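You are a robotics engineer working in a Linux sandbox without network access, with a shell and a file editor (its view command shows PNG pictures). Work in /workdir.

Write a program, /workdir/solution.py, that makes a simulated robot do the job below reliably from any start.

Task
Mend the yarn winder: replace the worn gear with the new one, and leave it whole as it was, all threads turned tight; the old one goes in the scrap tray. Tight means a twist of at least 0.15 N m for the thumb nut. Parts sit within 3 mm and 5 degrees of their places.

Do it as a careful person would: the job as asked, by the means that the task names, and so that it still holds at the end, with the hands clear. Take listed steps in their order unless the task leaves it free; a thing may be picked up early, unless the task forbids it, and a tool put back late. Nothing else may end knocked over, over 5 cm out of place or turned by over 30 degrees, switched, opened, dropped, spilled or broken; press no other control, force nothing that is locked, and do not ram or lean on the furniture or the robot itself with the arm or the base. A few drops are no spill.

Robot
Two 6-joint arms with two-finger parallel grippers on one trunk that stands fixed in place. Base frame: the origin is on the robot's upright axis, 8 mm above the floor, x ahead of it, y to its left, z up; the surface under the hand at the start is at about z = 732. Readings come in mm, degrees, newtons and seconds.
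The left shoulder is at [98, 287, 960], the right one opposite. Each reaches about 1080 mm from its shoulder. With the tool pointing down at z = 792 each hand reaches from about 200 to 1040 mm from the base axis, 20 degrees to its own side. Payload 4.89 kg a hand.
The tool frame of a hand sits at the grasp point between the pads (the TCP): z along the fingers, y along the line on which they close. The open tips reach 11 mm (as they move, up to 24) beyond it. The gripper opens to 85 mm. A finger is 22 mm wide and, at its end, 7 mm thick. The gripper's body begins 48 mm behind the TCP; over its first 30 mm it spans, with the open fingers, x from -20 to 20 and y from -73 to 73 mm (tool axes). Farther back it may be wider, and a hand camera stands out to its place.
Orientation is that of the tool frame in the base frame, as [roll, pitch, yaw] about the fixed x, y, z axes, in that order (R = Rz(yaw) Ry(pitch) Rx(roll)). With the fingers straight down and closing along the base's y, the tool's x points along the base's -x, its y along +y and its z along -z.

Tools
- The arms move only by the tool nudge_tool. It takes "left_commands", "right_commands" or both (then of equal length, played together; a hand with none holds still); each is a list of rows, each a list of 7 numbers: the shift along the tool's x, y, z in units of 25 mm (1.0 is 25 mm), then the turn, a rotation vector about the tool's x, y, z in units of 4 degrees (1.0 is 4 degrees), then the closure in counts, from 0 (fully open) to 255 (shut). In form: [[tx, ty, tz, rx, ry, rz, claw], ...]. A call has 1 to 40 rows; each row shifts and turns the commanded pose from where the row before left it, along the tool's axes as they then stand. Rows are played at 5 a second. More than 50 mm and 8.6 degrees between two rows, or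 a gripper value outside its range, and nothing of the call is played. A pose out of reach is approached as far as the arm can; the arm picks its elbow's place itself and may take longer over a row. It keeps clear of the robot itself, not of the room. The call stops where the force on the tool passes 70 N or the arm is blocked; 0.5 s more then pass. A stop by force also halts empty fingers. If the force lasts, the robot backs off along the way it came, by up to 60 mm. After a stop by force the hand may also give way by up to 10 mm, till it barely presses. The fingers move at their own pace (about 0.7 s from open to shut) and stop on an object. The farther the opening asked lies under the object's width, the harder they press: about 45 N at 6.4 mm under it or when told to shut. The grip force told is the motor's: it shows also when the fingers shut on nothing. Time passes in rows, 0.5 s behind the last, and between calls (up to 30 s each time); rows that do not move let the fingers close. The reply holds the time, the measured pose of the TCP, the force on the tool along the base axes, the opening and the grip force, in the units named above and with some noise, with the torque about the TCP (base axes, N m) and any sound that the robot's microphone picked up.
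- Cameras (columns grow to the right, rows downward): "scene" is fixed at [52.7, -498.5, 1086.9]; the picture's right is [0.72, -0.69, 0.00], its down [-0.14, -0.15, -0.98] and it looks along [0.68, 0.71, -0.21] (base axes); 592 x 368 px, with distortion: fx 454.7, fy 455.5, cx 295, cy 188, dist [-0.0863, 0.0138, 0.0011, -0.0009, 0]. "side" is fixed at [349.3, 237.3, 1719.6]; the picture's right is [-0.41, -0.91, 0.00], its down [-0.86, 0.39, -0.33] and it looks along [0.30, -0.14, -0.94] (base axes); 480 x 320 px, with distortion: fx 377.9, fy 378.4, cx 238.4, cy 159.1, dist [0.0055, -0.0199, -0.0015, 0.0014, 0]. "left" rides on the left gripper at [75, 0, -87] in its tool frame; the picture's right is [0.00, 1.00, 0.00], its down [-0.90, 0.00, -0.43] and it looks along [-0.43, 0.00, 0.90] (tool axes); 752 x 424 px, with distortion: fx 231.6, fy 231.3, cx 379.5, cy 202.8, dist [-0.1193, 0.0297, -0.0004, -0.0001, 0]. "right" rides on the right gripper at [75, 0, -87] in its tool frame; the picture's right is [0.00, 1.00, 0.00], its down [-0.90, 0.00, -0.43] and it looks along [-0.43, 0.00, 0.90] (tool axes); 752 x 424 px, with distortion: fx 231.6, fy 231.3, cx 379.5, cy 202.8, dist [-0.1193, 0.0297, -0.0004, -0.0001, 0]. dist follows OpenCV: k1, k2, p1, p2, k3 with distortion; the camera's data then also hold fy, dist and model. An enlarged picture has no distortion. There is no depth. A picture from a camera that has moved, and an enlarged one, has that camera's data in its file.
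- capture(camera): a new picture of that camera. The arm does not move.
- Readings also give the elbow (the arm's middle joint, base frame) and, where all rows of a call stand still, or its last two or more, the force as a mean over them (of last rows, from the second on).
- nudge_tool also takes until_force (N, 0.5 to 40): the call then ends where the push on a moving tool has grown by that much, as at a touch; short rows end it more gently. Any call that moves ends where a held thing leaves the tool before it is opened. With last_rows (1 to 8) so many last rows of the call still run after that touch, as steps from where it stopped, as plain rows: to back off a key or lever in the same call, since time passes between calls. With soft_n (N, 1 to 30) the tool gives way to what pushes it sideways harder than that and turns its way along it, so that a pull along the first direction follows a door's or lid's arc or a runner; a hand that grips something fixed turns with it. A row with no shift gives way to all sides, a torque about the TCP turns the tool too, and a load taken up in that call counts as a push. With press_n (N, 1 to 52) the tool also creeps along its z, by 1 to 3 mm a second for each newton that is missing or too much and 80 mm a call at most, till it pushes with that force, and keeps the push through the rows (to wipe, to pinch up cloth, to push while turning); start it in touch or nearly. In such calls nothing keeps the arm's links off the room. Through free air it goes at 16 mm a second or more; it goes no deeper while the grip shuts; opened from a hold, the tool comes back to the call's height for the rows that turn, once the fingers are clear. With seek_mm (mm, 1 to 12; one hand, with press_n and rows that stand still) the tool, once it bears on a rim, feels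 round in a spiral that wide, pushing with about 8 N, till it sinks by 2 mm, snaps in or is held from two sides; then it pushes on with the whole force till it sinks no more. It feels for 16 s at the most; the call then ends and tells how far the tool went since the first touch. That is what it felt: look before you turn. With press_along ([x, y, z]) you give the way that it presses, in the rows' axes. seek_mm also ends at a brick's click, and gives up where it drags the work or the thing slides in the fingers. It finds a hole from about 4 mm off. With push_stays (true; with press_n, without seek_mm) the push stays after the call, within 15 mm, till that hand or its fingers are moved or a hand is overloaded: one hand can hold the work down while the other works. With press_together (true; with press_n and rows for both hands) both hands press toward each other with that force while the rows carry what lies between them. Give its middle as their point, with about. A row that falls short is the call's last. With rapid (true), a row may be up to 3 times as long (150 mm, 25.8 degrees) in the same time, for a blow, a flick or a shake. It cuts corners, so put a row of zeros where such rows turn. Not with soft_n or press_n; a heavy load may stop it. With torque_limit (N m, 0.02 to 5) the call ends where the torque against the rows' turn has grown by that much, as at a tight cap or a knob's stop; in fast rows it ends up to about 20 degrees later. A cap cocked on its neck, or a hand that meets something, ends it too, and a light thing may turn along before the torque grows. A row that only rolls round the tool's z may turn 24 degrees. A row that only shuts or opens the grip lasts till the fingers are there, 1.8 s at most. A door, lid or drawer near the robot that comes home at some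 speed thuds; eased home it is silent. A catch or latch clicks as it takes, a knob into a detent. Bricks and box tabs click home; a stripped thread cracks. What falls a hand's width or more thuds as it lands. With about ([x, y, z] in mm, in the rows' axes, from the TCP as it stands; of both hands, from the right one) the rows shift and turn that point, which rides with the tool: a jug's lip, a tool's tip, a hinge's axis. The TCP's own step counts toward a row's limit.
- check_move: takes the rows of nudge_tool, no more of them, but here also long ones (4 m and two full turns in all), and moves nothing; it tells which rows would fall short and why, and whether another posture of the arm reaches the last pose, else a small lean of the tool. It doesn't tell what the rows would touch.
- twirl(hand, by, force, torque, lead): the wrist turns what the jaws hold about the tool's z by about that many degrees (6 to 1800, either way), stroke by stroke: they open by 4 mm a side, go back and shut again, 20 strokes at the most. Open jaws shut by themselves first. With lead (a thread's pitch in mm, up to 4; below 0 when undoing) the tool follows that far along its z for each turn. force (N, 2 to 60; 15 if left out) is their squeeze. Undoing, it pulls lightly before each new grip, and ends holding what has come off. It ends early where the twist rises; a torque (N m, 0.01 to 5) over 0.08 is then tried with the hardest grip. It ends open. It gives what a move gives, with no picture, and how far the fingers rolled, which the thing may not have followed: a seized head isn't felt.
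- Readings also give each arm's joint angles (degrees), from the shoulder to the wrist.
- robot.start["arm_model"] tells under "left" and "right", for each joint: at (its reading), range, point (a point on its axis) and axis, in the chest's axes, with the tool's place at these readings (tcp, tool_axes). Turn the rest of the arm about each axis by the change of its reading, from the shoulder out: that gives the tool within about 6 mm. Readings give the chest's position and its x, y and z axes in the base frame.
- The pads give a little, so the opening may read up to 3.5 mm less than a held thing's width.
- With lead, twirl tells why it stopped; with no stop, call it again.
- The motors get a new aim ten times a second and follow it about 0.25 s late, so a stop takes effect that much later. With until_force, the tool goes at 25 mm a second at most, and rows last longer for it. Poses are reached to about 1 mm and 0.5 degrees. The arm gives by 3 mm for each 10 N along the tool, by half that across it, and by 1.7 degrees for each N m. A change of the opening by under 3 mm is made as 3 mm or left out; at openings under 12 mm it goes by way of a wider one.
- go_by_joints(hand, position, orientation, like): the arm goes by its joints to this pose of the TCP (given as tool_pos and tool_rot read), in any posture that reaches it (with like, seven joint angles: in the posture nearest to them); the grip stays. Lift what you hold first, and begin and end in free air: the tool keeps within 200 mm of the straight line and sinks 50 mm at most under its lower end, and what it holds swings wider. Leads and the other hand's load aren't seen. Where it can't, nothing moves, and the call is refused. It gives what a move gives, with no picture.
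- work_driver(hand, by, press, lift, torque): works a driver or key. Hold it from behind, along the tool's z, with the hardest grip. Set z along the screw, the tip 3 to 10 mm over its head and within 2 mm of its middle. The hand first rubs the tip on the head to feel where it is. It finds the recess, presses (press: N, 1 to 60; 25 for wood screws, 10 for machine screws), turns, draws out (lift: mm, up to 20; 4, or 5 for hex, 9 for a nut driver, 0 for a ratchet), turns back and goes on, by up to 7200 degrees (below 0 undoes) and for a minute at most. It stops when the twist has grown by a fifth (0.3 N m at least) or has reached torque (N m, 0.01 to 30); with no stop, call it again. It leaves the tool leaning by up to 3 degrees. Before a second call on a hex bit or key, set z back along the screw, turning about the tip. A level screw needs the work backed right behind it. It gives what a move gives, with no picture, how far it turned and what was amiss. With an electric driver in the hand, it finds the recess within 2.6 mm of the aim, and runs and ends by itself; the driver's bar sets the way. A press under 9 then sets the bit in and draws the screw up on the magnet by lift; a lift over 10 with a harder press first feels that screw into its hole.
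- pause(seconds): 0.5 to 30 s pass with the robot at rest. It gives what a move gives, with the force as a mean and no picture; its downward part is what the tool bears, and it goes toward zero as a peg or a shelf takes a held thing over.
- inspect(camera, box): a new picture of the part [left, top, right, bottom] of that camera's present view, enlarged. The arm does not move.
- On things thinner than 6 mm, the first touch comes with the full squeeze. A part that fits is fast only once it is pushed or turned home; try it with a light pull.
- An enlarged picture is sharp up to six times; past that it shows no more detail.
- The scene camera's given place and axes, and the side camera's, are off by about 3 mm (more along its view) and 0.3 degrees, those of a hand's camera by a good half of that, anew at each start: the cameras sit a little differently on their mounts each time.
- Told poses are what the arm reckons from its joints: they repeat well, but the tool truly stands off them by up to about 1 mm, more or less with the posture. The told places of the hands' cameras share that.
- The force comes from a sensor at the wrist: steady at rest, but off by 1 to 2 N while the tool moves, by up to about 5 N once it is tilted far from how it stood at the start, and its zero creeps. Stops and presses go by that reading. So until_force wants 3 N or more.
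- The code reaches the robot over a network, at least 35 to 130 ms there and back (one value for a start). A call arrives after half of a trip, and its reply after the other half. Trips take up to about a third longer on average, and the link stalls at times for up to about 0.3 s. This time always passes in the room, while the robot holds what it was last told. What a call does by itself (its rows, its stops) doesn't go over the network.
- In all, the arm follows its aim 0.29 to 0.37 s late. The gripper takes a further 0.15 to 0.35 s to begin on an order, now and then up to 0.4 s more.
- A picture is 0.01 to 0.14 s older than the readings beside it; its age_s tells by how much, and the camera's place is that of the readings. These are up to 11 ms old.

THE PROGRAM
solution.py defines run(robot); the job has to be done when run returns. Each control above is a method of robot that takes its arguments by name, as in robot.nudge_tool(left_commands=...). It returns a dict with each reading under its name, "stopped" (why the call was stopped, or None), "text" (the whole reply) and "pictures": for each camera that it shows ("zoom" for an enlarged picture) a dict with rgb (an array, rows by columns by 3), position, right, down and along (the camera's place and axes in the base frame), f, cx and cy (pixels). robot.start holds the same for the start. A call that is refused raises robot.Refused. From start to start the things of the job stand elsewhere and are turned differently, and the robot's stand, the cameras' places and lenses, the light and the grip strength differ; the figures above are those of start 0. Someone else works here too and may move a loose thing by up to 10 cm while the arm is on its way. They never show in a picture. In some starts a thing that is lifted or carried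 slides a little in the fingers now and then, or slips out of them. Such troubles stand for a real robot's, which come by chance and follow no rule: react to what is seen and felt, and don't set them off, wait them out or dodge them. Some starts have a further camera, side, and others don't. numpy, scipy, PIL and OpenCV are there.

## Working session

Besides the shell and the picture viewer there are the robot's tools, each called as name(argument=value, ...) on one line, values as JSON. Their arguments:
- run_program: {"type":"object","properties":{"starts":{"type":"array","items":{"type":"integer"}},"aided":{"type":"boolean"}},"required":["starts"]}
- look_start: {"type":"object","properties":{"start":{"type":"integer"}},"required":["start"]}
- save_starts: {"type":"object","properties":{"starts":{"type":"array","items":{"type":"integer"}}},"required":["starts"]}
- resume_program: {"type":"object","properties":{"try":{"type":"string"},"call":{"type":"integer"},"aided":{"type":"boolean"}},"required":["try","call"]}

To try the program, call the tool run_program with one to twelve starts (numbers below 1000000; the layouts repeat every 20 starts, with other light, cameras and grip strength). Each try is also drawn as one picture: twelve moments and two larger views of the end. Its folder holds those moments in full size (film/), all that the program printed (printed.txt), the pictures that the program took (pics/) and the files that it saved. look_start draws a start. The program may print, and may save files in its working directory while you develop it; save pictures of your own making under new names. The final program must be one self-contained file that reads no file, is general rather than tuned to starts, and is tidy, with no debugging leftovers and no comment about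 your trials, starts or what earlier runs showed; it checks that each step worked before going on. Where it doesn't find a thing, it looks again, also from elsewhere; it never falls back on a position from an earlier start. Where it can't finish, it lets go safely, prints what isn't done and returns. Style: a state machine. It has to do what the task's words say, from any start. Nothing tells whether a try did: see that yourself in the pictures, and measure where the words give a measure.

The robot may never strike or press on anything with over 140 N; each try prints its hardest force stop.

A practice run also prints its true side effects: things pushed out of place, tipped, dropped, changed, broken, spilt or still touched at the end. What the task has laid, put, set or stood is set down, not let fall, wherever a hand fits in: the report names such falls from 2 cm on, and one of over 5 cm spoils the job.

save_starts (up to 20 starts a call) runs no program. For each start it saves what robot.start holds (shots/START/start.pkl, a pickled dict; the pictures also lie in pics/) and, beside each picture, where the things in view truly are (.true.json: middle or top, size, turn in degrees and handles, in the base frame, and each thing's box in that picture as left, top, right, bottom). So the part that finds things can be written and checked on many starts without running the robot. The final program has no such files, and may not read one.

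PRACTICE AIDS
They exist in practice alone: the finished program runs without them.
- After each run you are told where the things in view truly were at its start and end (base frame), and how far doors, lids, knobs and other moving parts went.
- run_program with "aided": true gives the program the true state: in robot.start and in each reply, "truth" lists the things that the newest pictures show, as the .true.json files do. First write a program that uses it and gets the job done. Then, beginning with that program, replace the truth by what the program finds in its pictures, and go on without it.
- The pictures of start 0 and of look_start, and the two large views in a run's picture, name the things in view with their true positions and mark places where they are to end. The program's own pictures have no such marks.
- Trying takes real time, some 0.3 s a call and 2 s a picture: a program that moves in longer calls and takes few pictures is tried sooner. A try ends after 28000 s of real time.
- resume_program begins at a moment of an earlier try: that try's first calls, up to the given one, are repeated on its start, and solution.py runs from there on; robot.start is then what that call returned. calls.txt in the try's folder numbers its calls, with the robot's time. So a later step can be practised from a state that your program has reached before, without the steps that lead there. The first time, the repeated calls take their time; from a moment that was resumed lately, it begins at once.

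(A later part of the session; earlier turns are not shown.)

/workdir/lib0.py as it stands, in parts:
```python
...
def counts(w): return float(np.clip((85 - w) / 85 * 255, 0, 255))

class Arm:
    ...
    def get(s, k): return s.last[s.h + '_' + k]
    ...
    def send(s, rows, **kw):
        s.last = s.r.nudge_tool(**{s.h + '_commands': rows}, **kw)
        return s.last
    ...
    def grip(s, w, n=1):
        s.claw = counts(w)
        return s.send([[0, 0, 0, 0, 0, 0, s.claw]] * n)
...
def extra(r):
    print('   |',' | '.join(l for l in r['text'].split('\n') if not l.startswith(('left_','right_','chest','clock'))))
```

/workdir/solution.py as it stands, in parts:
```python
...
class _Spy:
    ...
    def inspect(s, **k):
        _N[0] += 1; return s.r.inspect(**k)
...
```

```bash
cd /workdir && sed -n '/^ALIGN  right thumb nut MOUNT/,$p' runs/010_start0/log.txt | sed 's/stopped in row/stop/; s/(left hand): the force on the tool changed by as much as was asked.*/TOUCH/; s/(left hand): the torque grew.*//' | cut -c1-150 | grep -v "n15\|n11.*0.1} $" | head -150
```

```text
ALIGN  right thumb nut MOUNT t564
     @272 find pts106 g45 span8 cpu0.2 (124.0 -0.6 72.9|-1.0 0.2 -0.0) score 0.71 other 0.00
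     @272 find pts106 g1 span2 cpu0.0 (124.0 -0.3 72.5|-0.8 0.2 -0.0) score 0.70 other 0.00
     #273 l t565 n1 (124.8 -0.8 91.9|1.0 -0.0 -0.3) w26.0 F [0.5, -1.0, 0.5] T 0.01  
     #274 l t566 n1 (125.3 -0.3 91.5|0.4 -0.1 -0.3) w26.0 F [0.5, -1.0, -0.1] T 0.01  
     #275 l t567 n1 (125.3 -0.3 91.2|0.8 0.3 -0.3) w26.0 F [0.3, -0.9, -0.8] T 0.0  
   hold (-0.1 0.1 -27.6|-0.8 -0.1 0.3) frame change (-0.5 0.0 0.0|0.0 0.0 -0.0)
SLIP_ON  right thumb nut MOUNT t567
     #276 l t568 n9 (125.0 -0.9 84.7|0.7 0.3 -0.3) w26.0 F [-0.5, -0.9, 1.8] T 0.01 {'until_force': 4} stop 5 TOUCH
LET_GO  right thumb nut MOUNT t568
     #277 l t570 n3 (124.8 -0.7 108.6|0.8 0.3 -0.3) w37.6 F [0.7, -0.2, -0.2] T -0.04  
LOOK  right thumb nut MOUNT t570
     #278 l t572 n2 (124.8 -0.6 114.6|0.4 -0.1 0.2) w60.8 F [0.5, -1.4, -0.5] T -0.03  
     @279 find pts106 g1 span20 cpu0.0 (124.8 -0.3 56.8|0.0 0.0 0.0) score 0.84 other 0.00
GRASP  right thumb nut MOUNT t572
     #280 l t574 n2 (124.9 -0.2 101.0|-0.4 -0.1 -0.3) w37.6 F [0.1, -0.9, 0.5] T 0.0  
     #281 l t575 n4 (124.5 -0.1 85.2|-0.0 0.3 0.2) w37.6 F [0.2, -1.2, 1.1] T 0.0 {'until_force': 5} 
     @282 find pts106 g1 span3 cpu0.0 (124.6 0.4 56.7|0.0 0.0 0.0) score 0.81 other 0.00
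     #283 l t576 n1 (125.3 0.7 84.6|0.4 -0.1 0.2) w37.6 F [0.6, -1.5, 0.7] T -0.01  
     #284 l t577 n1 (124.4 -0.3 84.2|-0.3 -0.1 -0.3) w37.6 F [1.2, -1.2, 0.1] T 0.01  
     #285 l t578 n1 (124.9 1.1 85.5|-0.0 0.3 0.2) w37.6 F [1.1, -1.3, 0.3] T 0.01  
     #286 l t580 n1 (124.6 1.0 85.6|0.4 0.0 0.2) w26.0 F [1.2, -0.3, -0.1] T -0.02  
SCREW_DOWN  right thumb nut MOUNT t580
     #287 l t583 n9 (125.4 0.1 85.4|-0.0 0.0 119.9) w26.0 F [-1.9, -3.1, 2.6] T -0.03  
     #306 l t661 n11 (125.3 -0.3 74.4|-0.0 0.3 101.4) w25.6 F [0.2, -0.6, 0.8] T -0.21 {'torque_limit': 0.1} stop 3 
TIGHTEN  right thumb nut MOUNT t661
     #307 l t664 n9 (125.3 -0.5 74.6|-0.0 -0.2 0.8) w34.8 F [0.7, -0.4, 0.6] T -0.01  
     #308 l t665 n2 (124.8 -0.5 74.7|-0.0 -0.1 0.9) w25.2 F [0.3, 1.5, 1.2] T 0.02  
     #309 l t666 n39 (124.8 -0.5 74.6|0.0 -0.0 0.9) w25.2 F [0.5, 0.4, 1.5] T 0.05 {'torque_limit': 0.17} stop 3 
     #310 l t668 n3 (124.7 -0.6 74.4|-0.1 -0.1 1.1) w25.2 F [0.7, -1.8, 0.9] T 0.02  
     #311 l t669 n39 (124.7 -0.6 74.3|-0.1 -0.1 1.0) w25.2 F [0.7, -1.1, 1.3] T 0.0 {'torque_limit': 0.17} stop 3 
     #312 l t670 n3 (124.7 -0.6 74.3|-0.1 -0.1 1.2) w25.2 F [0.1, -0.7, 1.1] T 0.14  
     #313 l t671 n39 (124.7 -0.6 74.2|-0.1 -0.1 1.2) w25.2 F [0.5, 0.1, 2.3] T 0.05 {'torque_limit': 0.05} stop 3 
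     #314 l t672 n3 (124.7 -0.6 74.2|-0.1 -0.2 1.4) w25.2 F [0.5, -1.2, 1.0] T 0.05  
LET_GO  right thumb nut MOUNT t672
     #315 l t674 n3 (124.8 -0.5 98.3|-0.1 -0.2 1.4) w38.0 F [0.5, -0.3, -0.5] T -0.04  
LOOK  right thumb nut MOUNT t674
     #316 l t675 n2 (123.8 -0.0 107.0|-0.1 -0.2 -0.1) w60.0 F [0.4, -0.7, 0.2] T -0.01  
     @317 find pts106 g1 span20 cpu0.0 (124.8 -0.0 49.1|0.0 0.0 0.0) score 0.83 other 0.00
GRASP  right thumb nut MOUNT t675
     #318 l t676 n2 (125.4 0.6 93.4|0.3 0.2 -0.1) w38.0 F [0.6, -0.1, 0.9] T 0.0  
     #319 l t678 n4 (124.8 -0.3 76.9|-0.2 -0.2 -0.1) w38.0 F [0.7, -0.8, 0.7] T -0.01 {'until_force': 5} 
     @320 find pts106 g1 span3 cpu0.0 (124.6 -0.2 49.0|0.0 0.0 0.0) score 0.80 other 0.00
     #321 l t680 n1 (124.6 -0.4 76.9|-0.2 -0.2 -0.0) w25.6 F [0.1, 0.3, 1.0] T 0.11  
SCREW_DOWN  right thumb nut MOUNT t680
     #322 l t683 n9 (124.8 -0.3 77.0|0.2 0.1 120.2) w25.6 F [-0.4, -0.4, 4.4] T 0.01  
     #323 l t684 n11 (124.8 -0.3 76.4|0.2 0.2 118.4) w25.6 F [0.7, 0.0, 1.1] T -0.07 {'torque_limit': 0.1} stop 2 
TIGHTEN  right thumb nut MOUNT t684
     #324 l t687 n10 (124.8 -0.3 76.9|0.0 0.1 1.4) w35.2 F [1.1, -1.1, 1.0] T -0.01  
     #325 l t689 n2 (124.7 -0.3 76.9|0.0 -0.0 1.5) w25.2 F [1.1, -1.4, 1.2] T -0.08  
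     #326 l t690 n39 (124.7 -0.3 76.9|0.0 0.0 1.3) w25.2 F [1.2, -1.4, 1.0] T 0.0 {'torque_limit': 0.27} stop 3 
     #327 l t691 n3 (124.7 -0.3 76.9|-0.1 -0.0 1.5) w25.2 F [0.2, -0.2, 1.8] T 0.15  
     #328 l t692 n39 (124.7 -0.3 76.8|-0.1 -0.1 1.4) w25.2 F [0.8, -1.4, 1.0] T 0.01 {'torque_limit': 0.05} stop 3 
     #329 l t694 n3 (124.7 -0.3 76.8|-0.1 -0.1 1.6) w25.2 F [0.1, -0.7, 1.2] T 0.13  
     #330 l t695 n39 (124.6 -0.3 76.8|-0.1 -0.1 1.5) w25.2 F [0.8, -1.2, 1.1] T 0.05 {'torque_limit': 0.06} stop 3 
     #331 l t696 n3 (124.6 -0.3 76.7|-0.1 -0.1 1.7) w25.2 F [0.5, -1.5, 1.0] T 0.02  
LET_GO  right thumb nut MOUNT t696
     #332 l t698 n3 (124.6 -0.4 100.4|-0.1 -0.1 1.7) w38.4 F [0.9, -1.3, -0.3] T -0.02  
LOOK  right thumb nut MOUNT t698
     #333 l t699 n2 (124.7 -0.4 107.6|-0.1 -0.1 0.1) w60.4 F [1.1, -1.3, -0.2] T -0.03  
     @334 find pts106 g1 span20 cpu0.0 (124.8 0.1 49.0|0.0 0.0 0.0) score 0.82 other 0.00
GRASP  right thumb nut MOUNT t699
     #335 l t701 n2 (124.8 1.2 93.2|-0.1 -0.1 0.1) w38.4 F [0.6, -0.6, 1.6] T -0.02  
     #336 l t703 n4 (124.4 -0.4 76.1|0.2 0.2 -0.4) w38.4 F [0.9, -0.7, 1.0] T 0.0 {'until_force': 5} 
     @337 find pts106 g1 span3 cpu0.0 (124.7 -0.1 48.9|0.0 0.0 0.0) score 0.80 other 0.00
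     #338 l t704 n1 (124.4 -0.6 77.4|0.3 0.2 0.1) w38.4 F [0.3, -0.4, 0.3] T -0.01  
     #339 l t705 n1 (125.2 0.5 77.3|-0.1 -0.1 0.1) w38.4 F [1.1, -0.3, 0.9] T -0.01  
     #340 l t706 n1 (124.1 -0.3 76.2|-0.1 -0.1 0.1) w38.4 F [0.8, -0.8, 0.4] T -0.02  
     #341 l t707 n1 (124.4 -0.3 76.3|-0.1 -0.2 0.1) w25.6 F [0.9, -1.2, 0.2] T 0.02  
SCREW_DOWN  right thumb nut MOUNT t707
     #342 l t711 n9 (124.4 -0.2 76.3|-0.1 0.3 120.0) w25.6 F [-0.3, 0.3, 4.4] T 0.13  
     #345 l t721 n11 (124.8 -0.0 74.8|-0.0 0.4 119.5) w25.6 F [2.0, -0.5, 0.9] T -0.07 {'torque_limit': 0.1} stop 2 
TIGHTEN  right thumb nut MOUNT t721
     #346 l t724 n10 (125.2 -0.2 75.3|-0.3 -0.3 0.4) w35.6 F [0.5, -0.9, 0.0] T -0.02  
     #347 l t726 n2 (124.7 -0.2 75.3|-0.3 -0.2 0.4) w25.2 F [0.1, 1.0, 0.5] T -0.03  
     #348 l t727 n39 (124.7 -0.2 75.3|-0.3 -0.1 0.3) w25.2 F [0.4, -0.5, 0.4] T -0.01 {'torque_limit': 0.21000000000000002} stop 3 
     #349 l t728 n3 (124.7 -0.2 75.2|-0.3 -0.1 0.5) w25.2 F [0.2, -1.3, 0.6] T -0.02  
     #350 l t730 n39 (124.7 -0.2 75.2|-0.3 0.0 0.4) w25.2 F [-0.3, -0.9, 0.3] T -0.07 {'torque_limit': 0.2} stop 4 
     #351 l t731 n3 (124.8 -0.2 75.1|-0.3 0.0 0.5) w25.2 F [0.7, -1.2, 0.3] T 0.02  
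     #352 l t732 n39 (124.8 -0.2 75.1|-0.3 -0.0 0.4) w25.2 F [0.1, -1.0, 0.3] T -0.06 {'torque_limit': 0.16} stop 3 
     #353 l t733 n3 (124.8 -0.2 75.1|-0.3 -0.0 0.5) w25.2 F [-0.3, -0.3, 1.2] T 0.01  
LET_GO  right thumb nut MOUNT t733
     #354 l t735 n3 (124.7 -0.3 99.0|-0.3 -0.0 0.5) w38.0 F [0.6, -1.0, 0.4] T -0.02  
LOOK  right thumb nut MOUNT t735
     #355 l t736 n2 (124.7 -0.4 106.3|-0.3 0.0 -0.0) w60.0 F [1.1, -1.1, 0.6] T -0.02  
     @356 find pts106 g1 span20 cpu0.0 (124.9 0.5 48.4|0.0 0.0 0.0) score 0.82 other 0.00
GRASP  right thumb nut MOUNT t736
     #357 l t738 n2 (125.2 0.4 92.1|0.3 0.1 -0.0) w38.0 F [1.3, -0.7, 1.1] T 0.01  
     #358 l t739 n4 (124.8 0.7 76.9|0.0 -0.3 -0.0) w38.0 F [0.7, -0.6, 0.6] T -0.01 {'until_force': 5} 
     @359 find pts106 g1 span3 cpu0.0 (124.7 0.4 48.7|0.0 0.0 0.0) score 0.79 other 0.00
     #360 l t741 n1 (124.7 0.7 77.1|-0.0 -0.3 0.1) w25.2 F [0.3, 0.2, 1.4] T 0.08  
SCREW_DOWN  right thumb nut MOUNT t741
     #361 l t744 n9 (125.2 0.1 77.1|-0.0 0.3 119.9) w25.6 F [-1.7, -2.0, 3.4] T 0.02  
     #362 l t745 n11 (125.1 0.1 76.7|0.0 0.3 119.1) w25.6 F [0.6, -0.2, 0.9] T -0.03 {'torque_limit': 0.1} stop 2 
TIGHTEN  right thumb nut MOUNT t745
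     #363 l t748 n10 (125.1 -0.0 76.7|-0.1 -0.2 0.2) w34.8 F [0.7, -0.7, 0.9] T -0.01  
     #364 l t750 n2 (124.7 -0.1 76.8|-0.1 -0.1 0.3) w25.2 F [1.1, 0.6, 1.0] T -0.05  
     #365 l t751 n39 (124.8 -0.0 76.7|-0.1 -0.1 0.2) w25.2 F [0.9, 0.0, 1.1] T 0.02 {'torque_limit': 0.24000000000000002} stop 3 
     #366 l t752 n3 (124.7 -0.0 76.7|-0.1 -0.1 0.4) w25.2 F [0.9, 0.3, 1.1] T 0.14  
     #367 l t753 n39 (124.7 -0.0 76.7|-0.1 -0.1 0.5) w25.2 F [0.8, 0.1, 1.8] T 0.18 {'torque_limit': 0.05} stop 1 
     #368 l t754 n3 (124.8 -0.0 76.7|-0.1 -0.1 0.5) w25.2 F [0.2, 0.6, 1.8] T 0.26  
LET_GO  right thumb nut MOUNT t754
     #369 l t756 n3 (124.8 -0.0 100.3|-0.1 -0.1 0.5) w38.4 F [0.5, -0.8, 0.9] T -0.02  
LOOK  right thumb nut MOUNT t756
     #370 l t758 n2 (124.7 0.1 107.6|-0.1 -0.1 -0.0) w60.4 F [0.6, -0.9, 0.0] T -0.01  
     @371 find pts106 g1 span20 cpu0.0 (124.8 -0.1 49.1|0.0 0.0 0.0) score 0.83 other 0.00
NEXT_STEP  right thumb nut MOUNT t758
LOOK  winding cone MOUNT t758
     #372 l t760 n8 (209.6 -75.0 124.6|0.0 0.1 0.1) w67.2 F [0.3, -0.5, 1.8] T 0.01  
     @373 find pts136 g1 span20 cpu0.1 (210.1 -74.4 -0.1|0.0 0.0 0.0) score 0.92 other 0.00
GRASP  winding cone MOUNT t760
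     #374 l t762 n2 (210.4 -74.1 110.8|0.0 0.1 0.1) w45.2 F [1.0, -1.1, 1.3] T 0.0  
     #375 l t764 n10 (210.4 -74.0 61.7|0.0 0.1 0.1) w45.2 F [1.2, -0.3, 0.8] T -0.01 {'until_force': 5} 
     @376 find pts136 g1 span3 cpu0.0 (209.8 -74.2 -0.3|0.0 0.0 0.0) score 0.87 other 0.00
     #377 l t766 n1 (210.3 -74.1 62.0|0.3 -0.3 -0.4) w45.2 F [1.2, -0.8, 0.7] T 0.01  
     #378 l t766 n1 (209.3 -74.2 61.0|-0.1 0.1 0.2) w45.2 F [0.6, 0.3, 0.9] T 0.0  
     #379 l t767 n1 (209.5 -74.4 62.1|-0.1 0.1 0.1) w45.2 F [0.1, -0.1, 1.1] T -0.01  
     #380 l t769 n1 (209.7 -74.6 62.3|-0.1 0.2 0.1) w32.8 F [0.5, -0.6, 1.3] T -0.02  
DRAW_OFF  winding cone MOUNT t769
CARRY  winding cone MOUNT t769
     #381 l t772 n12 (54.2 0.6 148.3|-0.1 0.1 0.1) w32.8 F [0.4, -1.4, 0.7] T 0.0  
ALIGN  winding cone MOUNT t772
     @382 find pts136 g45 span8 cpu0.3 (54.4 0.6 86.0|-0.0 -0.2 0.0) score 0.82 other 0.00
     @382 find pts136 g1 span2 cpu0.0 (54.5 0.6 86.1|0.0 -0.3 0.0) score 0.81 other 0.00
     #383 l t773 n1 (54.6 0.3 141.5|-0.1 0.1 0.1) w32.8 F [1.1, -0.9, 0.7] T -0.01  
     #384 l t774 n1 (53.5 -0.6 141.4|0.0 0.1 0.1) w32.8 F [0.2, -0.9, 1.1] T -0.02  
     #385 l t775 n1 (54.3 0.5 141.2|-0.1 0.8 -0.4) w32.8 F [0.7, -0.9, 0.2] T -0.01  
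   hold (0.2 0.1 -62.1|0.0 -0.4 -0.1) frame change (0.4 -0.1 -0.1|0.0 0.0 -0.0)
SLIP_ON  winding cone MOUNT t775
PRESS_HOME  winding cone MOUNT t778
     #387 l t779 n2 (54.2 0.5 113.7|0.0 0.7 -0.4) w32.8 F [-0.7, -0.7, 7.5] T -0.01  
     #388 l t780 n2 (54.2 0.5 113.6|0.0 0.7 -0.4) w32.8 F [-2.1, 0.5, 13.8] T 0.0  
     #389 l t782 n2 (54.2 0.5 113.5|0.0 0.7 -0.4) w32.8 F [-3.8, 0.7, 20.1] T -0.01  
     #390 l t783 n2 (54.2 0.4 113.4|0.2 0.6 -0.4) w32.8 F [-2.9, -0.3, 24.3] T 0.0  
     #391 l t784 n2 (53.7 0.2 112.5|0.2 0.5 -0.3) w32.8 F [-6.1, 3.0, 30.2] T -0.03  heard: snap
LET_GO  winding cone MOUNT t784
     #392 l t785 n3 (53.7 0.2 112.6|0.1 0.5 -0.4) w32.8 F [-1.6, 0.4, 11.5] T -0.02  
     #393 l t786 n1 (53.7 0.3 112.5|0.1 0.5 -0.4) w32.8 F [0.2, -0.5, 3.3] T -0.05  
     #394 l t788 n5 (53.9 0.2 167.2|-0.3 0.9 -0.4) w45.2 F [0.8, -1.0, 0.2] T -0.01  
LOOK  winding cone MOUNT t788
     #395 l t789 n2 (54.6 -0.5 175.9|0.0 -0.2 0.2) w67.2 F [0.8, -1.0, 0.6] T -0.02  
     @396 find pts136 g1 span20 cpu0.0 (53.5 0.2 50.2|0.0 0.0 0.0) score 0.88 other 0.00
NEXT_STEP  winding cone MOUNT t789
FINAL_CHECK  winding cone MOUNT t789
     #397 l t792 n13 (-396.1 -183.9 299.3|0.3 -0.2 0.2) w67.2 F [0.7, -0.9, 0.6] T -0.02  
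     #398 r t795 n11 (280.5 68.3 175.0|-0.3 -0.1 -0.1) w85.0 F [0.0, -0.6, 0.2] T -0.01  
     @399 find pts80 g18 span25 cpu0.2 (280.1 88.9 -0.4|0.0 -0.0 -0.0) score 0.96 other 0.00
     @400 find pts208 g4 span30 cpu0.4 (279.2 89.6 4.4|-0.0 0.0 5.6) score 0.63 other 0.00
     #401 r t799 n9 (-0.8 -0.7 174.7|0.1 0.0 -0.2) w85.0 F [0.3, -0.6, 0.2] T 0.0  
     #403 r t803 n17 (606.7 -204.3 298.8|0.1 0.3 0.3) w85.0 F [0.1, 0.0, 0.3] T 0.0  
```

```bash
cd /workdir && for r in 004 005 006 007 008; do echo "== $r"; grep -n -i "extra\|regrip\|twist\|tight" runs/${r}_start0/printed.txt | cut -c1-260 | head -30; done; cat lib0.py | head -90
```

```text
== 004
== 005
== 006
== 007
== 008
11:regrip t 804.7 cmd [637.1 233.8 816.6] pos [638.3, 234.6, 812.1] rot [-179.7, 0.1, -58.7] F [4.5, 2.5, 0.9] T [0.12, 0.07, 0.02] w 25.2 ff 44.9 stop None
15:regrip t 814.2 cmd [637.1 233.8 816.6] pos [638.2, 235.0, 809.1] rot [-179.6, 0.0, -58.4] F [5.0, 1.5, 0.9] T [0.11, 0.13, 0.01] w 24.8 ff 44.4 stop None
19:regrip t 823.6 cmd [637.1 233.8 816.6] pos [638.5, 234.6, 806.4] rot [-179.5, -0.1, -58.4] F [3.7, 0.9, 0.2] T [0.16, 0.05, -0.02] w 24.8 ff 44.9 stop None
26:   | fingers rolled: 433.0 | strokes: 5 | stopped: the twist at the wrist rose to the torque asked for
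27: t 943.4 cmd [639.2 233.8 805. ] pos [639.2, 233.8, 805.0] rot [-179.8, -0.1, -173.9] F [1.0, -0.8, 1.2] T [0.11, 0.16, -0.01] w 38.0 ff 0.0 stop the twist at the wrist rose to the torque asked for
29:regrip t 945.9 cmd [639.2 233.8 805. ] pos [639.2, 233.8, 805.0] rot [-179.7, 0.0, -178.4] F [0.4, -1.5, 1.3] T [0.34, 0.15, -0.07] w 25.6 ff 44.3 stop None
30:extra t 946.8 cmd [639.2 233.8 805. ] pos [639.1, 233.8, 805.0] rot [-179.7, 0.0, -179.4] F [1.0, -1.8, 0.7] T [0.23, 0.19, 0.52] w 25.6 ff 45.3 stop None
32:extra t 947.6 cmd [639.2 233.8 805. ] pos [639.1, 233.8, 805.0] rot [-179.8, 0.0, 178.6] F [0.8, -1.4, 1.0] T [0.14, 0.14, 0.41] w 25.6 ff 44.6 stop None
34:extra t 948.5 cmd [639.2 233.8 805. ] pos [639.1, 233.8, 805.0] rot [-179.8, 0.0, 176.5] F [1.5, -0.9, 0.6] T [0.17, 0.2, 0.42] w 25.6 ff 45.1 stop None
36:extra t 949.4 cmd [639.2 233.8 805. ] pos [639.1, 233.8, 805.0] rot [-179.7, 0.0, 174.4] F [0.6, -0.7, 1.2] T [0.04, 0.1, 0.41] w 25.6 ff 44.5 stop None
38:extra t 950.3 cmd [639.2 233.8 805. ] pos [639.1, 233.8, 804.9] rot [-179.8, 0.0, 172.4] F [0.7, -0.6, 2.3] T [0.09, 0.16, 0.39] w 26.0 ff 44.6 stop None
import numpy as np, pickle
from scipy.spatial.transform import Rotation as Rot

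def rot_of(rpy): return Rot.from_euler('xyz', rpy, degrees=True).as_matrix()
def down(yaw, tilt=0):
    # yaw=0: tool x along base -x, y along +y
    return Rot.from_euler('z', yaw, degrees=True).as_matrix() @ np.diag([-1., 1., -1.]) @ Rot.from_euler('y', tilt, degrees=True).as_matrix()
def counts(w): return float(np.clip((85 - w) / 85 * 255, 0, 255))

class Arm:
    def __init__(s, robot, hand):
        s.r, s.h = robot, hand
        s.last = robot.start
        s.p = np.array(s.last[hand + '_tool_pos'], float)
        s.R = rot_of(s.last[hand + '_tool_rot'])
        s.claw = counts(s.last[hand + '_gripper_width'])
    def get(s, k): return s.last[s.h + '_' + k]
    def sync(s):
        s.p = np.array(s.get('tool_pos'), float); s.R = rot_of(s.get('tool_rot'))
    def rows(s, p, R, step=40, ang=8, claw=None):
        p = np.array(p, float)
        rv = Rot.from_matrix(s.R.T @ R).as_rotvec()
        n = int(max(1, np.ceil(np.linalg.norm(p - s.p) / step), np.ceil(np.degrees(np.linalg.norm(rv)) / ang)))
        out = []; Rc = s.R
        for i in range(n):
            out.append([*(Rc.T @ (p - s.p) / n / 25), *(np.degrees(rv) / n / 4), s.claw])
            Rc = Rc @ Rot.from_rotvec(rv / n).as_matrix()
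        return [[float(x) for x in r] for r in out]
    def send(s, rows, **kw):
        s.last = s.r.nudge_tool(**{s.h + '_commands': rows}, **kw)
        return s.last
    def move(s, p, R=None, step=40, ang=8, w=None, still=0, **kw):
        R = s.R if R is None else R
        if w is not None: s.claw = counts(w)
        rows = s.rows(p, R, step, ang) + [[0, 0, 0, 0, 0, 0, s.claw]] * still
        for i in range(0, len(rows), 40):
            s.send(rows[i:i + 40], **kw)
            if s.last['stopped']: break
        s.p, s.R = np.array(p, float), R
        if s.last['stopped']: s.sync()
        return s.last
    def grip(s, w, n=1):
        s.claw = counts(w)
        return s.send([[0, 0, 0, 0, 0, 0, s.claw]] * n)
    def show(s, tag=''):
        l = s.last
        print(tag, 't', l['clock'], 'cmd', np.round(s.p, 1), 'pos', s.get('tool_pos'), 'rot', s.get('tool_rot'), 'F', s.get('force'), 'T', s.get('torque'), 'w', s.get('gripper_width'), 'ff', s.get('finger_force'), 'stop', l['stopped'], flush=True)
import cv2
def project(pic, P):
    d = np.asarray(P, float) - pic['position']
    x, y, z = d @ pic['right'], d @ pic['down'], d @ pic['along']
    x, y = x / z, y / z
    if 'dist' in pic:
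        k1, k2, p1, p2, k3 = pic['dist']; r2 = x * x + y * y
        g = 1 + k1 * r2 + k2 * r2 ** 2 + k3 * r2 ** 3
        x, y = x * g + 2 * p1 * x * y + p2 * (r2 + 2 * x * x), y * g + p1 * (r2 + 2 * y * y) + 2 * p2 * x * y
    return np.stack([pic['cx'] + pic['f'] * x, pic['cy'] + pic.get('fy', pic['f']) * y], -1)
def truth(rep):
    T = {}
    for t in rep['truth']:
        if 'centre' in t: T.setdefault(t['name'], []).append(t)
    return T
def zoom_at(robot, cam, pic, P, half):
    u, v = project(pic, P)
    d = (np.asarray(P) - pic['position']) @ pic['along']
    H, W = pic['rgb'].shape[:2]
    hh = half * pic['f'] / d; hw = hh * W / H
    box = [max(0, u - hw), max(0, v - hh), min(W, u + hw), min(H, v + hh)]
    return robot.inspect(camera=cam, box=[int(round(b)) for b in box])
def setup0(robot):
    n = [np.array([639.,234,789]), np.array([645.,-16,789])]
    U = (n[1]-n[0]); U/=np.linalg.norm(U); V = np.cross([0,0,1],U)
    O = (n[0]+n[1])/2; O[2] = 732
    W = lambda u,v,z: O+U*u+V*v+[0,0,z]
    yaw = np.degrees(np.arctan2(V[1],V[0])); R=down(yaw)
    A = Arm(robot, 'left')
    def snap(P,half=45,names=()):
        pic = robot.capture(camera='left')['pictures']['left']
        r=zoom_at(robot,'left',pic,P,half)
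        print('   truth',[(t['name'],t['centre'],t['yaw'],t['tilt']) for t in r['truth'] if 'centre' in t and t['name'] in names])
    return A,W,R,yaw,snap
def extra(r):
    print('   |',' | '.join(l for l in r['text'].split('\n') if not l.startswith(('left_','right_','chest','clock'))))
```

```bash
cd /workdir && sed -n 208,216p runs/010_start0/calls.txt | cut -c1-150; cat > exp2.py <<'EOF'

def run(robot):
    robot.start = robot.pause(seconds=0.5)
    A = Arm(robot,'left'); A.claw=255
    def yaw():
        r=robot.inspect(camera='left', box=[320,250,440,320])
        return [(t['centre'][2],t['yaw']) for t in r['truth'] if 'centre' in t and t['name']=='thumb nut' and t['centre'][2]>780]
    def T(n=8):
        ts=[]
        for _ in range(n): A.last=robot.pause(seconds=0.5); ts.append(A.get('torque')[2])
        return ts
    def roll(deg,n=1,**kw): A.send([[0,0,0,0,0,deg/n/4,A.claw]]*n,**kw)
    def rep(tag,n=6):
        ts=T(n); print(tag,'hand',A.get('tool_rot')[2],'w',A.get('gripper_width'),'ff',A.get('finger_force'),'T %.2f'%np.mean(ts),ts,yaw())
    A.claw=counts(23); rep('start')
    A.grip(35); roll(-120,6); rep('open')
    A.grip(23); rep('grip23')
    for k in range(14):
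        roll(3 if k<4 else 1.5); rep('cw%d'%k)
    A.grip(35); rep('open')
    A.grip(0); rep('grip0')
    for k in range(8):
        roll(1.5); rep('cw%d'%k)
    A.grip(35); rep('open')
    A.grip(0); rep('grip0')
    for k in range(12):
        roll(-1.5); rep('ccw%d'%k)
EOF
cat lib0.py exp2.py > solution.py
```

```text
208 449.9 s nudge_tool
209 452.8 s nudge_tool
210 458.5 s nudge_tool
211 461.4 s nudge_tool
212 466.1 s nudge_tool
213 467.1 s nudge_tool
214 470.0 s nudge_tool
215 471.7 s nudge_tool
216 474.6 s nudge_tool
```

resume_program(try="runs/010_start0", call=211, aided=true)

```text
start 0: the program ran to its end; ended at 765 s after 329 calls; force stops 0; side effects: winder cover is still touched; winder nut0 is still touched; picture: runs/011_start0/film.png
truly, at the start (base frame, mm): large gear middle [641.0, 163.0, 762.0], turned -89.0 degrees; small gear middle [643.0, 55.0, 762.0], turned -89.0 degrees; new gear middle [679.0, 336.0, 744.0], turned 23.0 degrees; gear cover middle [642.0, 109.0, 789.0], turned -89.0 degrees; thumb nut middle [639.0, 234.0, 789.0], turned -89.0 degrees; thumb nut middle [645.0, -16.0, 789.0], turned -89.0 degrees; hand wheel middle [641.0, 163.0, 800.0], turned -89.0 degrees; winding cone middle [643.0, 55.0, 824.0], turned -89.0 degrees; worn gear middle [642.0, 99.0, 762.0], turned -89.0 degrees; scrap tray top [739.0, -169.0, 736.0], turned -89.0 degrees; scrap tray middle [739.0, -169.0, 743.0], turned -89.0 degrees
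truly, at the end (base frame, mm): large gear middle [641.0, 163.0, 762.0], turned -89.0 degrees; small gear middle [643.0, 55.0, 762.0], turned -89.0 degrees; new gear middle [643.0, 99.0, 762.0], turned 16.0 degrees; gear cover middle [643.0, 110.0, 789.0], turned -89.0 degrees; thumb nut middle [639.0, 234.0, 789.0], turned 144.0 degrees; thumb nut middle [619.0, -178.0, 740.0], turned 155.0 degrees; hand wheel middle [577.0, 332.0, 750.0], turned -89.0 degrees; winding cone middle [572.0, -103.0, 774.0], turned -89.0 degrees; worn gear middle [738.0, -168.0, 748.0], turned -89.0 degrees; scrap tray top [739.0, -169.0, 736.0], turned -89.0 degrees; leaflet middle [913.0, 161.0, 865.0], turned -103.0 degrees; scrap tray middle [739.0, -169.0, 743.0], turned -89.0 degrees
 T 0.09 [0.14, 0.16, 0.1, 0.11, 0.01, 0.04] [(789.0, 144.0)]
cw12 hand 156.3 w 25.2 ff 16.4 T 0.11 [0.18, 0.1, 0.09, 0.12, 0.12, 0.07] [(789.0, 144.0)]
cw13 hand 154.9 w 25.2 ff 17.1 T 0.10 [0.11, 0.15, 0.09, 0.09, 0.09, 0.06] [(789.0, 144.0)]
open hand 154.4 w 35.2 ff 0.0 T -0.01 [0.0, -0.01, 0.0, 0.0, -0.01, -0.01] [(789.0, 144.0)]
grip0 hand 154.5 w 25.2 ff 45.2 T 0.12 [-0.01, 0.15, 0.25, 0.23, 0.03, 0.09] [(789.0, 143.0)]
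cw0 hand 153.4 w 25.2 ff 44.6 T 0.20 [0.2, 0.21, 0.21, 0.23, 0.14, 0.2] [(789.0, 142.0)]
cw1 hand 152.0 w 25.2 ff 44.8 T 0.24 [0.32, 0.26, 0.25, 0.19, 0.18, 0.25] [(789.0, 141.0)]
cw2 hand 150.5 w 25.6 ff 44.8 T 0.24 [0.3, 0.25, 0.25, 0.2, 0.25, 0.17] [(789.0, 140.0)]
cw3 hand 148.9 w 25.6 ff 44.6 T 0.22 [0.13, 0.26, 0.25, 0.3, 0.19, 0.18] [(789.0, 139.0)]
cw4 hand 147.3 w 25.6 ff 44.7 T 0.17 [0.25, 0.21, 0.15, 0.06, 0.21, 0.13] [(789.0, 138.0)]
cw5 hand 146.1 w 25.6 ff 45.2 T 0.22 [0.22, 0.24, 0.15, 0.28, 0.17, 0.27] [(789.0, 137.0)]
cw6 hand 144.4 w 25.6 ff 44.8 T 0.21 [0.27, 0.28, 0.17, 0.25, 0.15, 0.15] [(789.0, 135.0)]
cw7 hand 142.7 w 25.6 ff 44.6 T 0.25 [0.32, 0.26, 0.17, 0.26, 0.24, 0.22] [(789.0, 134.0)]
open hand 142.7 w 35.2 ff 0.0 T -0.01 [-0.01, 0.0, -0.01, -0.01, -0.01, -0.01] [(789.0, 134.0)]
grip0 hand 143.0 w 25.6 ff 44.8 T 0.11 [0.04, 0.1, 0.17, 0.16, 0.08, 0.09] [(789.0, 134.0)]
ccw0 hand 144.3 w 25.6 ff 44.8 T 0.11 [-0.01, 0.15, 0.14, 0.1, 0.12, 0.18] [(789.0, 134.0)]
ccw1 hand 145.7 w 25.2 ff 44.8 T 0.05 [-0.15, 0.03, -0.03, 0.08, 0.18, 0.2] [(789.0, 134.0)]
ccw2 hand 147.1 w 25.2 ff 45.0 T 0.02 [-0.01, -0.02, 0.02, 0.14, 0.0, 0.01] [(789.0, 134.0)]
ccw3 hand 148.6 w 25.2 ff 44.7 T -0.08 [-0.27, -0.21, -0.04, 0.02, -0.06, 0.07] [(789.0, 134.0)]
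ccw4 hand 149.9 w 25.2 ff 44.9 T -0.08 [-0.24, -0.16, -0.05, 0.01, -0.02, 0.0] [(789.0, 134.0)]
ccw5 hand 151.2 w 25.2 ff 44.6 T -0.09 [-0.27, -0.06, -0.09, 0.01, -0.12, -0.03] [(789.0, 135.0)]
ccw6 hand 152.6 w 25.2 ff 45.3 T -0.19 [-0.31, -0.18, -0.16, -0.15, -0.27, -0.05] [(789.0, 137.0)]
ccw7 hand 154.6 w 25.2 ff 44.5 T -0.08 [-0.06, -0.02, -0.08, -0.18, -0.03, -0.1] [(789.0, 139.0)]
ccw8 hand 156.0 w 25.2 ff 44.6 T -0.00 [0.06, -0.06, 0.08, -0.03, -0.01, -0.06] [(789.0, 140.0)]
ccw9 hand 157.5 w 25.2 ff 44.8 T -0.06 [-0.11, 0.02, 0.03, -0.08, -0.14, -0.06] [(789.0, 142.0)]
ccw10 hand 158.9 w 25.2 ff 44.5 T -0.16 [-0.14, -0.24, -0.18, -0.16, -0.16, -0.1] [(789.0, 143.0)]
ccw11 hand 160.5 w 25.2 ff 44.6 T -0.13 [-0.07, -0.12, -0.14, -0.22, -0.21, -0.03] [(789.0, 144.0)]
```

```bash
cd /workdir && head -17 runs/011_start0/printed.txt; cat runs/008_start0/printed.txt | cut -c1-230 | sed -n 20,42p
```

```text
start hand 61.2 w 25.6 ff 17.1 T -0.03 [-0.01, -0.02, -0.02, -0.04, -0.05, -0.05] [(789.0, 156.0)]
open hand -178.3 w 34.8 ff 0.0 T 0.01 [0.01, 0.01, 0.01, 0.0, 0.01, 0.02] [(789.0, 156.0)]
grip23 hand -178.4 w 25.6 ff 17.2 T 0.01 [0.01, 0.01, 0.0, 0.02, 0.01, 0.01] [(789.0, 156.0)]
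cw0 hand 178.5 w 25.6 ff 16.9 T 0.01 [0.02, 0.01, 0.0, 0.0, 0.01, 0.0] [(789.0, 153.0)]
cw1 hand 175.8 w 25.6 ff 17.1 T -0.00 [0.0, 0.0, 0.0, 0.0, 0.0, -0.01] [(789.0, 151.0)]
cw2 hand 172.7 w 25.6 ff 16.9 T 0.02 [0.02, 0.02, 0.02, 0.02, 0.01, 0.02] [(789.0, 147.0)]
cw3 hand 169.5 w 25.6 ff 16.6 T 0.02 [0.08, -0.01, 0.07, -0.03, 0.01, 0.02] [(789.0, 146.0)]
cw4 hand 167.8 w 25.6 ff 16.2 T -0.02 [-0.02, 0.06, -0.04, -0.03, -0.06, -0.04] [(789.0, 146.0)]
cw5 hand 166.7 w 25.6 ff 16.6 T -0.00 [0.07, -0.02, -0.01, 0.0, -0.04, -0.01] [(789.0, 145.0)]
cw6 hand 164.9 w 25.6 ff 17.1 T -0.02 [-0.05, -0.01, -0.01, -0.06, 0.0, 0.0] [(789.0, 146.0)]
cw7 hand 163.5 w 25.2 ff 16.8 T 0.02 [0.01, 0.08, 0.06, 0.03, -0.01, -0.05] [(789.0, 146.0)]
cw8 hand 162.0 w 25.2 ff 16.7 T -0.03 [0.08, -0.08, -0.05, -0.07, 0.03, -0.09] [(789.0, 145.0)]
cw9 hand 160.5 w 25.2 ff 16.2 T 0.08 [0.18, 0.16, 0.08, 0.08, 0.05, -0.08] [(789.0, 145.0)]
cw10 hand 159.0 w 25.2 ff 16.5 T 0.11 [0.13, 0.13, 0.14, 0.14, 0.1, 0.03] [(789.0, 145.0)]
cw11 hand 157.6 w 25.2 ff 16.7 T 0.09 [0.14, 0.16, 0.1, 0.11, 0.01, 0.04] [(789.0, 144.0)]
cw12 hand 156.3 w 25.2 ff 16.4 T 0.11 [0.18, 0.1, 0.09, 0.12, 0.12, 0.07] [(789.0, 144.0)]
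cw13 hand 154.9 w 25.2 ff 17.1 T 0.10 [0.11, 0.15, 0.09, 0.09, 0.09, 0.06] [(789.0, 144.0)]
roll t 827.2 cmd [637.1 233.8 816.6] pos [638.6, 232.9, 805.4] rot [179.5, -0.2, 61.4] F [3.5, -3.7, 4.0] T [-0.04, 0.03, 0.01] w 24.8 ff 45.0 stop None
   | left joints allow a turn about the tool's z of: [60.0, -280.0]
   truth [('thumb nut', [639.0, 234.0, 794.0], 166.0, 0), ('thumb nut', [535.0, -18.0, 740.0], -29.0, 0)]
   | fingers rolled: 880.0 | strokes: 7
 t 895.9 cmd [639.6 234.  805. ] pos [639.6, 234.0, 805.0] rot [179.7, 0.1, 21.3] F [0.1, -1.0, 1.0] T [0.14, 0.04, 0.0] w 37.2 ff 0.0 stop None
   truth [('thumb nut', [639.0, 234.0, 791.0], -30.0, 0), ('thumb nut', [535.0, -18.0, 740.0], -29.0, 0)]
   | fingers rolled: 433.0 | strokes: 5 | stopped: the twist at the wrist rose to the torque asked for
 t 943.4 cmd [639.2 233.8 805. ] pos [639.2, 233.8, 805.0] rot [-179.8, -0.1, -173.9] F [1.0, -0.8, 1.2] T [0.11, 0.16, -0.01] w 38.0 ff 0.0 stop the twist at the wrist rose to the torque asked for
   truth [('thumb nut', [639.0, 234.0, 789.0], -98.0, 0), ('thumb nut', [535.0, -18.0, 740.0], -29.0, 0)]
regrip t 945.9 cmd [639.2 233.8 805. ] pos [639.2, 233.8, 805.0] rot [-179.7, 0.0, -178.4] F [0.4, -1.5, 1.3] T [0.34, 0.15, -0.07] w 25.6 ff 44.3 stop None
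extra t 946.8 cmd [639.2 233.8 805. ] pos [639.1, 233.8, 805.0] rot [-179.7, 0.0, -179.4] F [1.0, -1.8, 0.7] T [0.23, 0.19, 0.52] w 25.6 ff 45.3 stop None
   | left joints allow a turn about the tool's z of: [180.0, -170.0]
extra t 947.6 cmd [639.2 233.8 805. ] pos [639.1, 233.8, 805.0] rot [-179.8, 0.0, 178.6] F [0.8, -1.4, 1.0] T [0.14, 0.14, 0.41] w 25.6 ff 44.6 stop None
   | left joints allow a turn about the tool's z of: [170.0, -170.0]
extra t 948.5 cmd [639.2 233.8 805. ] pos [639.1, 233.8, 805.0] rot [-179.8, 0.0, 176.5] F [1.5, -0.9, 0.6] T [0.17, 0.2, 0.42] w 25.6 ff 45.1 stop None
   | left joints allow a turn about the tool's z of: [170.0, -170.0]
extra t 949.4 cmd [639.2 233.8 805. ] pos [639.1, 233.8, 805.0] rot [-179.7, 0.0, 174.4] F [0.6, -0.7, 1.2] T [0.04, 0.1, 0.41] w 25.6 ff 44.5 stop None
   | left joints allow a turn about the tool's z of: [170.0, -170.0]
extra t 950.3 cmd [639.2 233.8 805. ] pos [639.1, 233.8, 804.9] rot [-179.8, 0.0, 172.4] F [0.7, -0.6, 2.3] T [0.09, 0.16, 0.39] w 26.0 ff 44.6 stop None
   | left joints allow a turn about the tool's z of: [170.0, -170.0]
   truth [('thumb nut', [639.0, 234.0, 789.0], -99.0, 0), ('thumb nut', [535.0, -18.0, 740.0], -29.0, 0)]
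grip t 958.8 cmd [510.7 159.9 767. ] pos [510.5, 159.8, 766.7] rot [179.7, 0.2, -178.7] F [0.6, -0.6, 1.6] T [0.09, 0.09, -0.01] w 28.0 ff 45.2 stop None
touch t 964.4 cmd [643.1 162.6 841.7] pos [643.1, 162.6, 841.7] rot [179.7, 0.2, -178.7] F [0.9, -0.1, 1.9] T [0.0, 0.13, -0.01] w 28.0 ff 44.5 stop stopped in row 5 (left hand): the force on the tool changed by as much as was ask
```

```bash
cd /workdir && python3 - <<'EOF'
s=open('exp2.py').read()
i=s.index("    A.claw=counts(23); rep('start')")
s=s[:i]+'''    A.grip(35); roll(-120,6); A.grip(0); rep('grip0',3)
    for k in range(28):
        roll(3,3); t=A.get('torque')[2]; rep('cw%d %.2f'%(k,t),3)
    A.grip(35); rep('open',3)
    A.grip(0); rep('grip0',3)
    for k in range(22):
        roll(-3,3); t=A.get('torque')[2]; rep('ccw%d %.2f'%(k,t),3)
    r=A.last=robot.twirl(hand='left',by=200,force=15,torque=0.25,lead=1.25); extra(r); rep('twirl',2)
    A.grip(0); rep('grip0',3)
    for k in range(8):
        roll(3,3); t=A.get('torque')[2]; rep('cw%d %.2f'%(k,t),3)
'''
s=s.replace("print(tag,'hand',A.get('tool_rot')[2],'w',A.get('gripper_width'),'ff',A.get('finger_force'),'T %.2f'%np.mean(ts),ts,yaw())","print(tag,A.get('tool_rot')[2],ts,yaw()[0][1])")
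open('exp2.py','w').write(s)
EOF
cat lib0.py exp2.py > solution.py
```

```text
(no output)
```

resume_program(try="runs/010_start0", call=211, aided=true)

```text
start 0: the program ran to its end; ended at 763 s after 317 calls; force stops 0; side effects: winder cover is still touched; winder nut0 is still touched; picture: runs/012_start0/film.png
truly, at the start (base frame, mm): large gear middle [641.0, 163.0, 762.0], turned -89.0 degrees; small gear middle [643.0, 55.0, 762.0], turned -89.0 degrees; new gear middle [679.0, 336.0, 744.0], turned 23.0 degrees; gear cover middle [642.0, 109.0, 789.0], turned -89.0 degrees; thumb nut middle [639.0, 234.0, 789.0], turned -89.0 degrees; thumb nut middle [645.0, -16.0, 789.0], turned -89.0 degrees; hand wheel middle [641.0, 163.0, 800.0], turned -89.0 degrees; winding cone middle [643.0, 55.0, 824.0], turned -89.0 degrees; worn gear middle [642.0, 99.0, 762.0], turned -89.0 degrees; scrap tray top [739.0, -169.0, 736.0], turned -89.0 degrees; scrap tray middle [739.0, -169.0, 743.0], turned -89.0 degrees
truly, at the end (base frame, mm): large gear middle [641.0, 163.0, 762.0], turned -89.0 degrees; small gear middle [643.0, 55.0, 762.0], turned -89.0 degrees; new gear middle [643.0, 99.0, 762.0], turned 16.0 degrees; gear cover middle [642.0, 109.0, 789.0], turned -89.0 degrees; thumb nut middle [639.0, 234.0, 789.0], turned 131.0 degrees; thumb nut middle [619.0, -178.0, 740.0], turned 155.0 degrees; hand wheel middle [577.0, 332.0, 750.0], turned -89.0 degrees; winding cone middle [572.0, -103.0, 774.0], turned -89.0 degrees; worn gear middle [738.0, -168.0, 748.0], turned -89.0 degrees; scrap tray top [739.0, -169.0, 736.0], turned -89.0 degrees; leaflet middle [913.0, 161.0, 865.0], turned -103.0 degrees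; scrap tray middle [739.0, -169.0, 743.0], turned -89.0 degrees
4.0
cw5 0.06 163.5 [-0.02, 0.08, 0.03] 144.0
cw6 0.12 160.8 [0.0, 0.05, 0.07] 144.0
cw7 0.29 157.9 [0.21, 0.15, 0.05] 143.0
cw8 0.21 154.7 [0.0, 0.11, 0.06] 141.0
cw9 0.47 152.0 [0.42, 0.32, 0.19] 140.0
cw10 0.31 148.9 [0.21, 0.2, 0.16] 138.0
cw11 0.41 146.0 [0.32, 0.13, 0.11] 135.0
cw12 0.45 143.0 [0.35, 0.36, 0.22] 133.0
cw13 0.42 140.1 [0.34, 0.34, 0.23] 132.0
cw14 0.40 136.9 [0.27, 0.15, 0.07] 132.0
cw15 0.33 133.8 [0.21, 0.23, 0.21] 132.0
cw16 0.34 130.7 [0.21, 0.05, 0.01] 132.0
cw17 0.21 127.8 [0.11, 0.03, -0.01] 132.0
cw18 0.20 124.5 [-0.01, 0.06, -0.07] 132.0
cw19 0.13 121.6 [-0.02, -0.03, -0.01] 132.0
cw20 0.19 118.8 [0.07, 0.06, -0.11] 132.0
cw21 0.38 115.8 [0.32, 0.19, 0.18] 132.0
cw22 0.47 113.1 [0.33, 0.31, 0.2] 132.0
cw23 0.51 109.9 [0.38, 0.27, 0.21] 132.0
cw24 0.33 107.1 [0.26, 0.19, 0.16] 131.0
cw25 0.37 103.8 [0.13, 0.14, 0.11] 131.0
cw26 0.31 100.6 [0.17, 0.11, 0.02] 131.0
cw27 0.30 97.8 [0.13, 0.04, 0.03] 131.0
open 97.7 [0.01, 0.01, 0.0] 131.0
grip0 97.6 [-0.04, -0.07, -0.06] 131.0
ccw0 -0.28 100.4 [-0.08, -0.05, -0.08] 132.0
ccw1 -0.32 103.5 [-0.13, -0.09, -0.06] 132.0
ccw2 -0.26 106.5 [-0.16, -0.05, -0.01] 132.0
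ccw3 -0.22 109.4 [-0.11, -0.02, 0.03] 133.0
ccw4 -0.18 112.7 [0.0, 0.05, 0.1] 133.0
ccw5 -0.20 115.6 [-0.07, -0.01, -0.02] 133.0
ccw6 -0.36 118.4 [-0.32, -0.2, -0.11] 133.0
ccw7 -0.26 121.2 [-0.23, -0.19, -0.14] 135.0
ccw8 -0.27 124.4 [-0.25, -0.06, -0.12] 138.0
ccw9 -0.43 127.0 [-0.38, -0.18, -0.21] 140.0
ccw10 -0.22 130.5 [-0.13, -0.13, -0.09] 142.0
ccw11 -0.09 133.3 [-0.08, -0.02, -0.08] 145.0
ccw12 -0.03 136.3 [-0.03, -0.03, -0.02] 149.0
ccw13 -0.06 139.5 [-0.05, -0.05, -0.06] 152.0
ccw14 -0.04 142.5 [-0.04, -0.04, -0.03] 155.0
ccw15 -0.05 145.5 [-0.05, -0.05, -0.05] 158.0
ccw16 -0.05 148.5 [-0.03, -0.04, -0.03] 161.0
ccw17 -0.05 151.5 [-0.04, -0.04, -0.04] 164.0
ccw18 -0.03 154.5 [-0.03, -0.04, -0.03] 167.0
ccw19 -0.02 157.6 [-0.01, -0.01, -0.02] 170.0
ccw20 -0.01 160.6 [0.01, 0.0, 0.01] 173.0
ccw21 -0.02 163.5 [-0.03, -0.03, -0.02] 176.0
   | fingers rolled: 34.0 | strokes: 2 | stopped: the twist at the wrist rose to the torque asked for
twirl -176.6 [0.01, 0.01] 140.0
grip0 -176.5 [0.17, 0.2, 0.18] 140.0
cw0 0.34 -179.4 [0.28, 0.22, 0.07] 137.0
cw1 0.41 177.7 [0.37, 0.34, 0.09] 135.0
cw2 0.45 175.0 [0.27, 0.21, 0.3] 133.0
cw3 0.44 172.1 [0.33, 0.28, 0.19] 132.0
cw4 0.47 168.8 [0.17, 0.23, 0.19] 131.0
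cw5 0.43 165.8 [0.21, 0.34, 0.08] 131.0
cw6 0.38 162.6 [0.26, 0.02, 0.13] 131.0
cw7 0.32 159.5 [0.17, 0.07, 0.11] 131.0
```

```bash
cd /workdir && head -24 runs/012_start0/printed.txt
```

```text
grip0 -178.4 [-0.04, -0.03, -0.03] 156.0
cw0 0.01 178.7 [0.02, 0.01, -0.01] 154.0
cw1 0.03 175.4 [0.01, 0.01, 0.01] 150.0
cw2 0.02 172.5 [0.0, 0.0, -0.01] 147.0
cw3 0.16 169.6 [0.04, -0.06, 0.01] 145.0
cw4 0.16 166.6 [0.03, -0.08, -0.05] 144.0
cw5 0.06 163.5 [-0.02, 0.08, 0.03] 144.0
cw6 0.12 160.8 [0.0, 0.05, 0.07] 144.0
cw7 0.29 157.9 [0.21, 0.15, 0.05] 143.0
cw8 0.21 154.7 [0.0, 0.11, 0.06] 141.0
cw9 0.47 152.0 [0.42, 0.32, 0.19] 140.0
cw10 0.31 148.9 [0.21, 0.2, 0.16] 138.0
cw11 0.41 146.0 [0.32, 0.13, 0.11] 135.0
cw12 0.45 143.0 [0.35, 0.36, 0.22] 133.0
cw13 0.42 140.1 [0.34, 0.34, 0.23] 132.0
cw14 0.40 136.9 [0.27, 0.15, 0.07] 132.0
cw15 0.33 133.8 [0.21, 0.23, 0.21] 132.0
cw16 0.34 130.7 [0.21, 0.05, 0.01] 132.0
cw17 0.21 127.8 [0.11, 0.03, -0.01] 132.0
cw18 0.20 124.5 [-0.01, 0.06, -0.07] 132.0
cw19 0.13 121.6 [-0.02, -0.03, -0.01] 132.0
cw20 0.19 118.8 [0.07, 0.06, -0.11] 132.0
cw21 0.38 115.8 [0.32, 0.19, 0.18] 132.0
cw22 0.47 113.1 [0.33, 0.31, 0.2] 132.0
```

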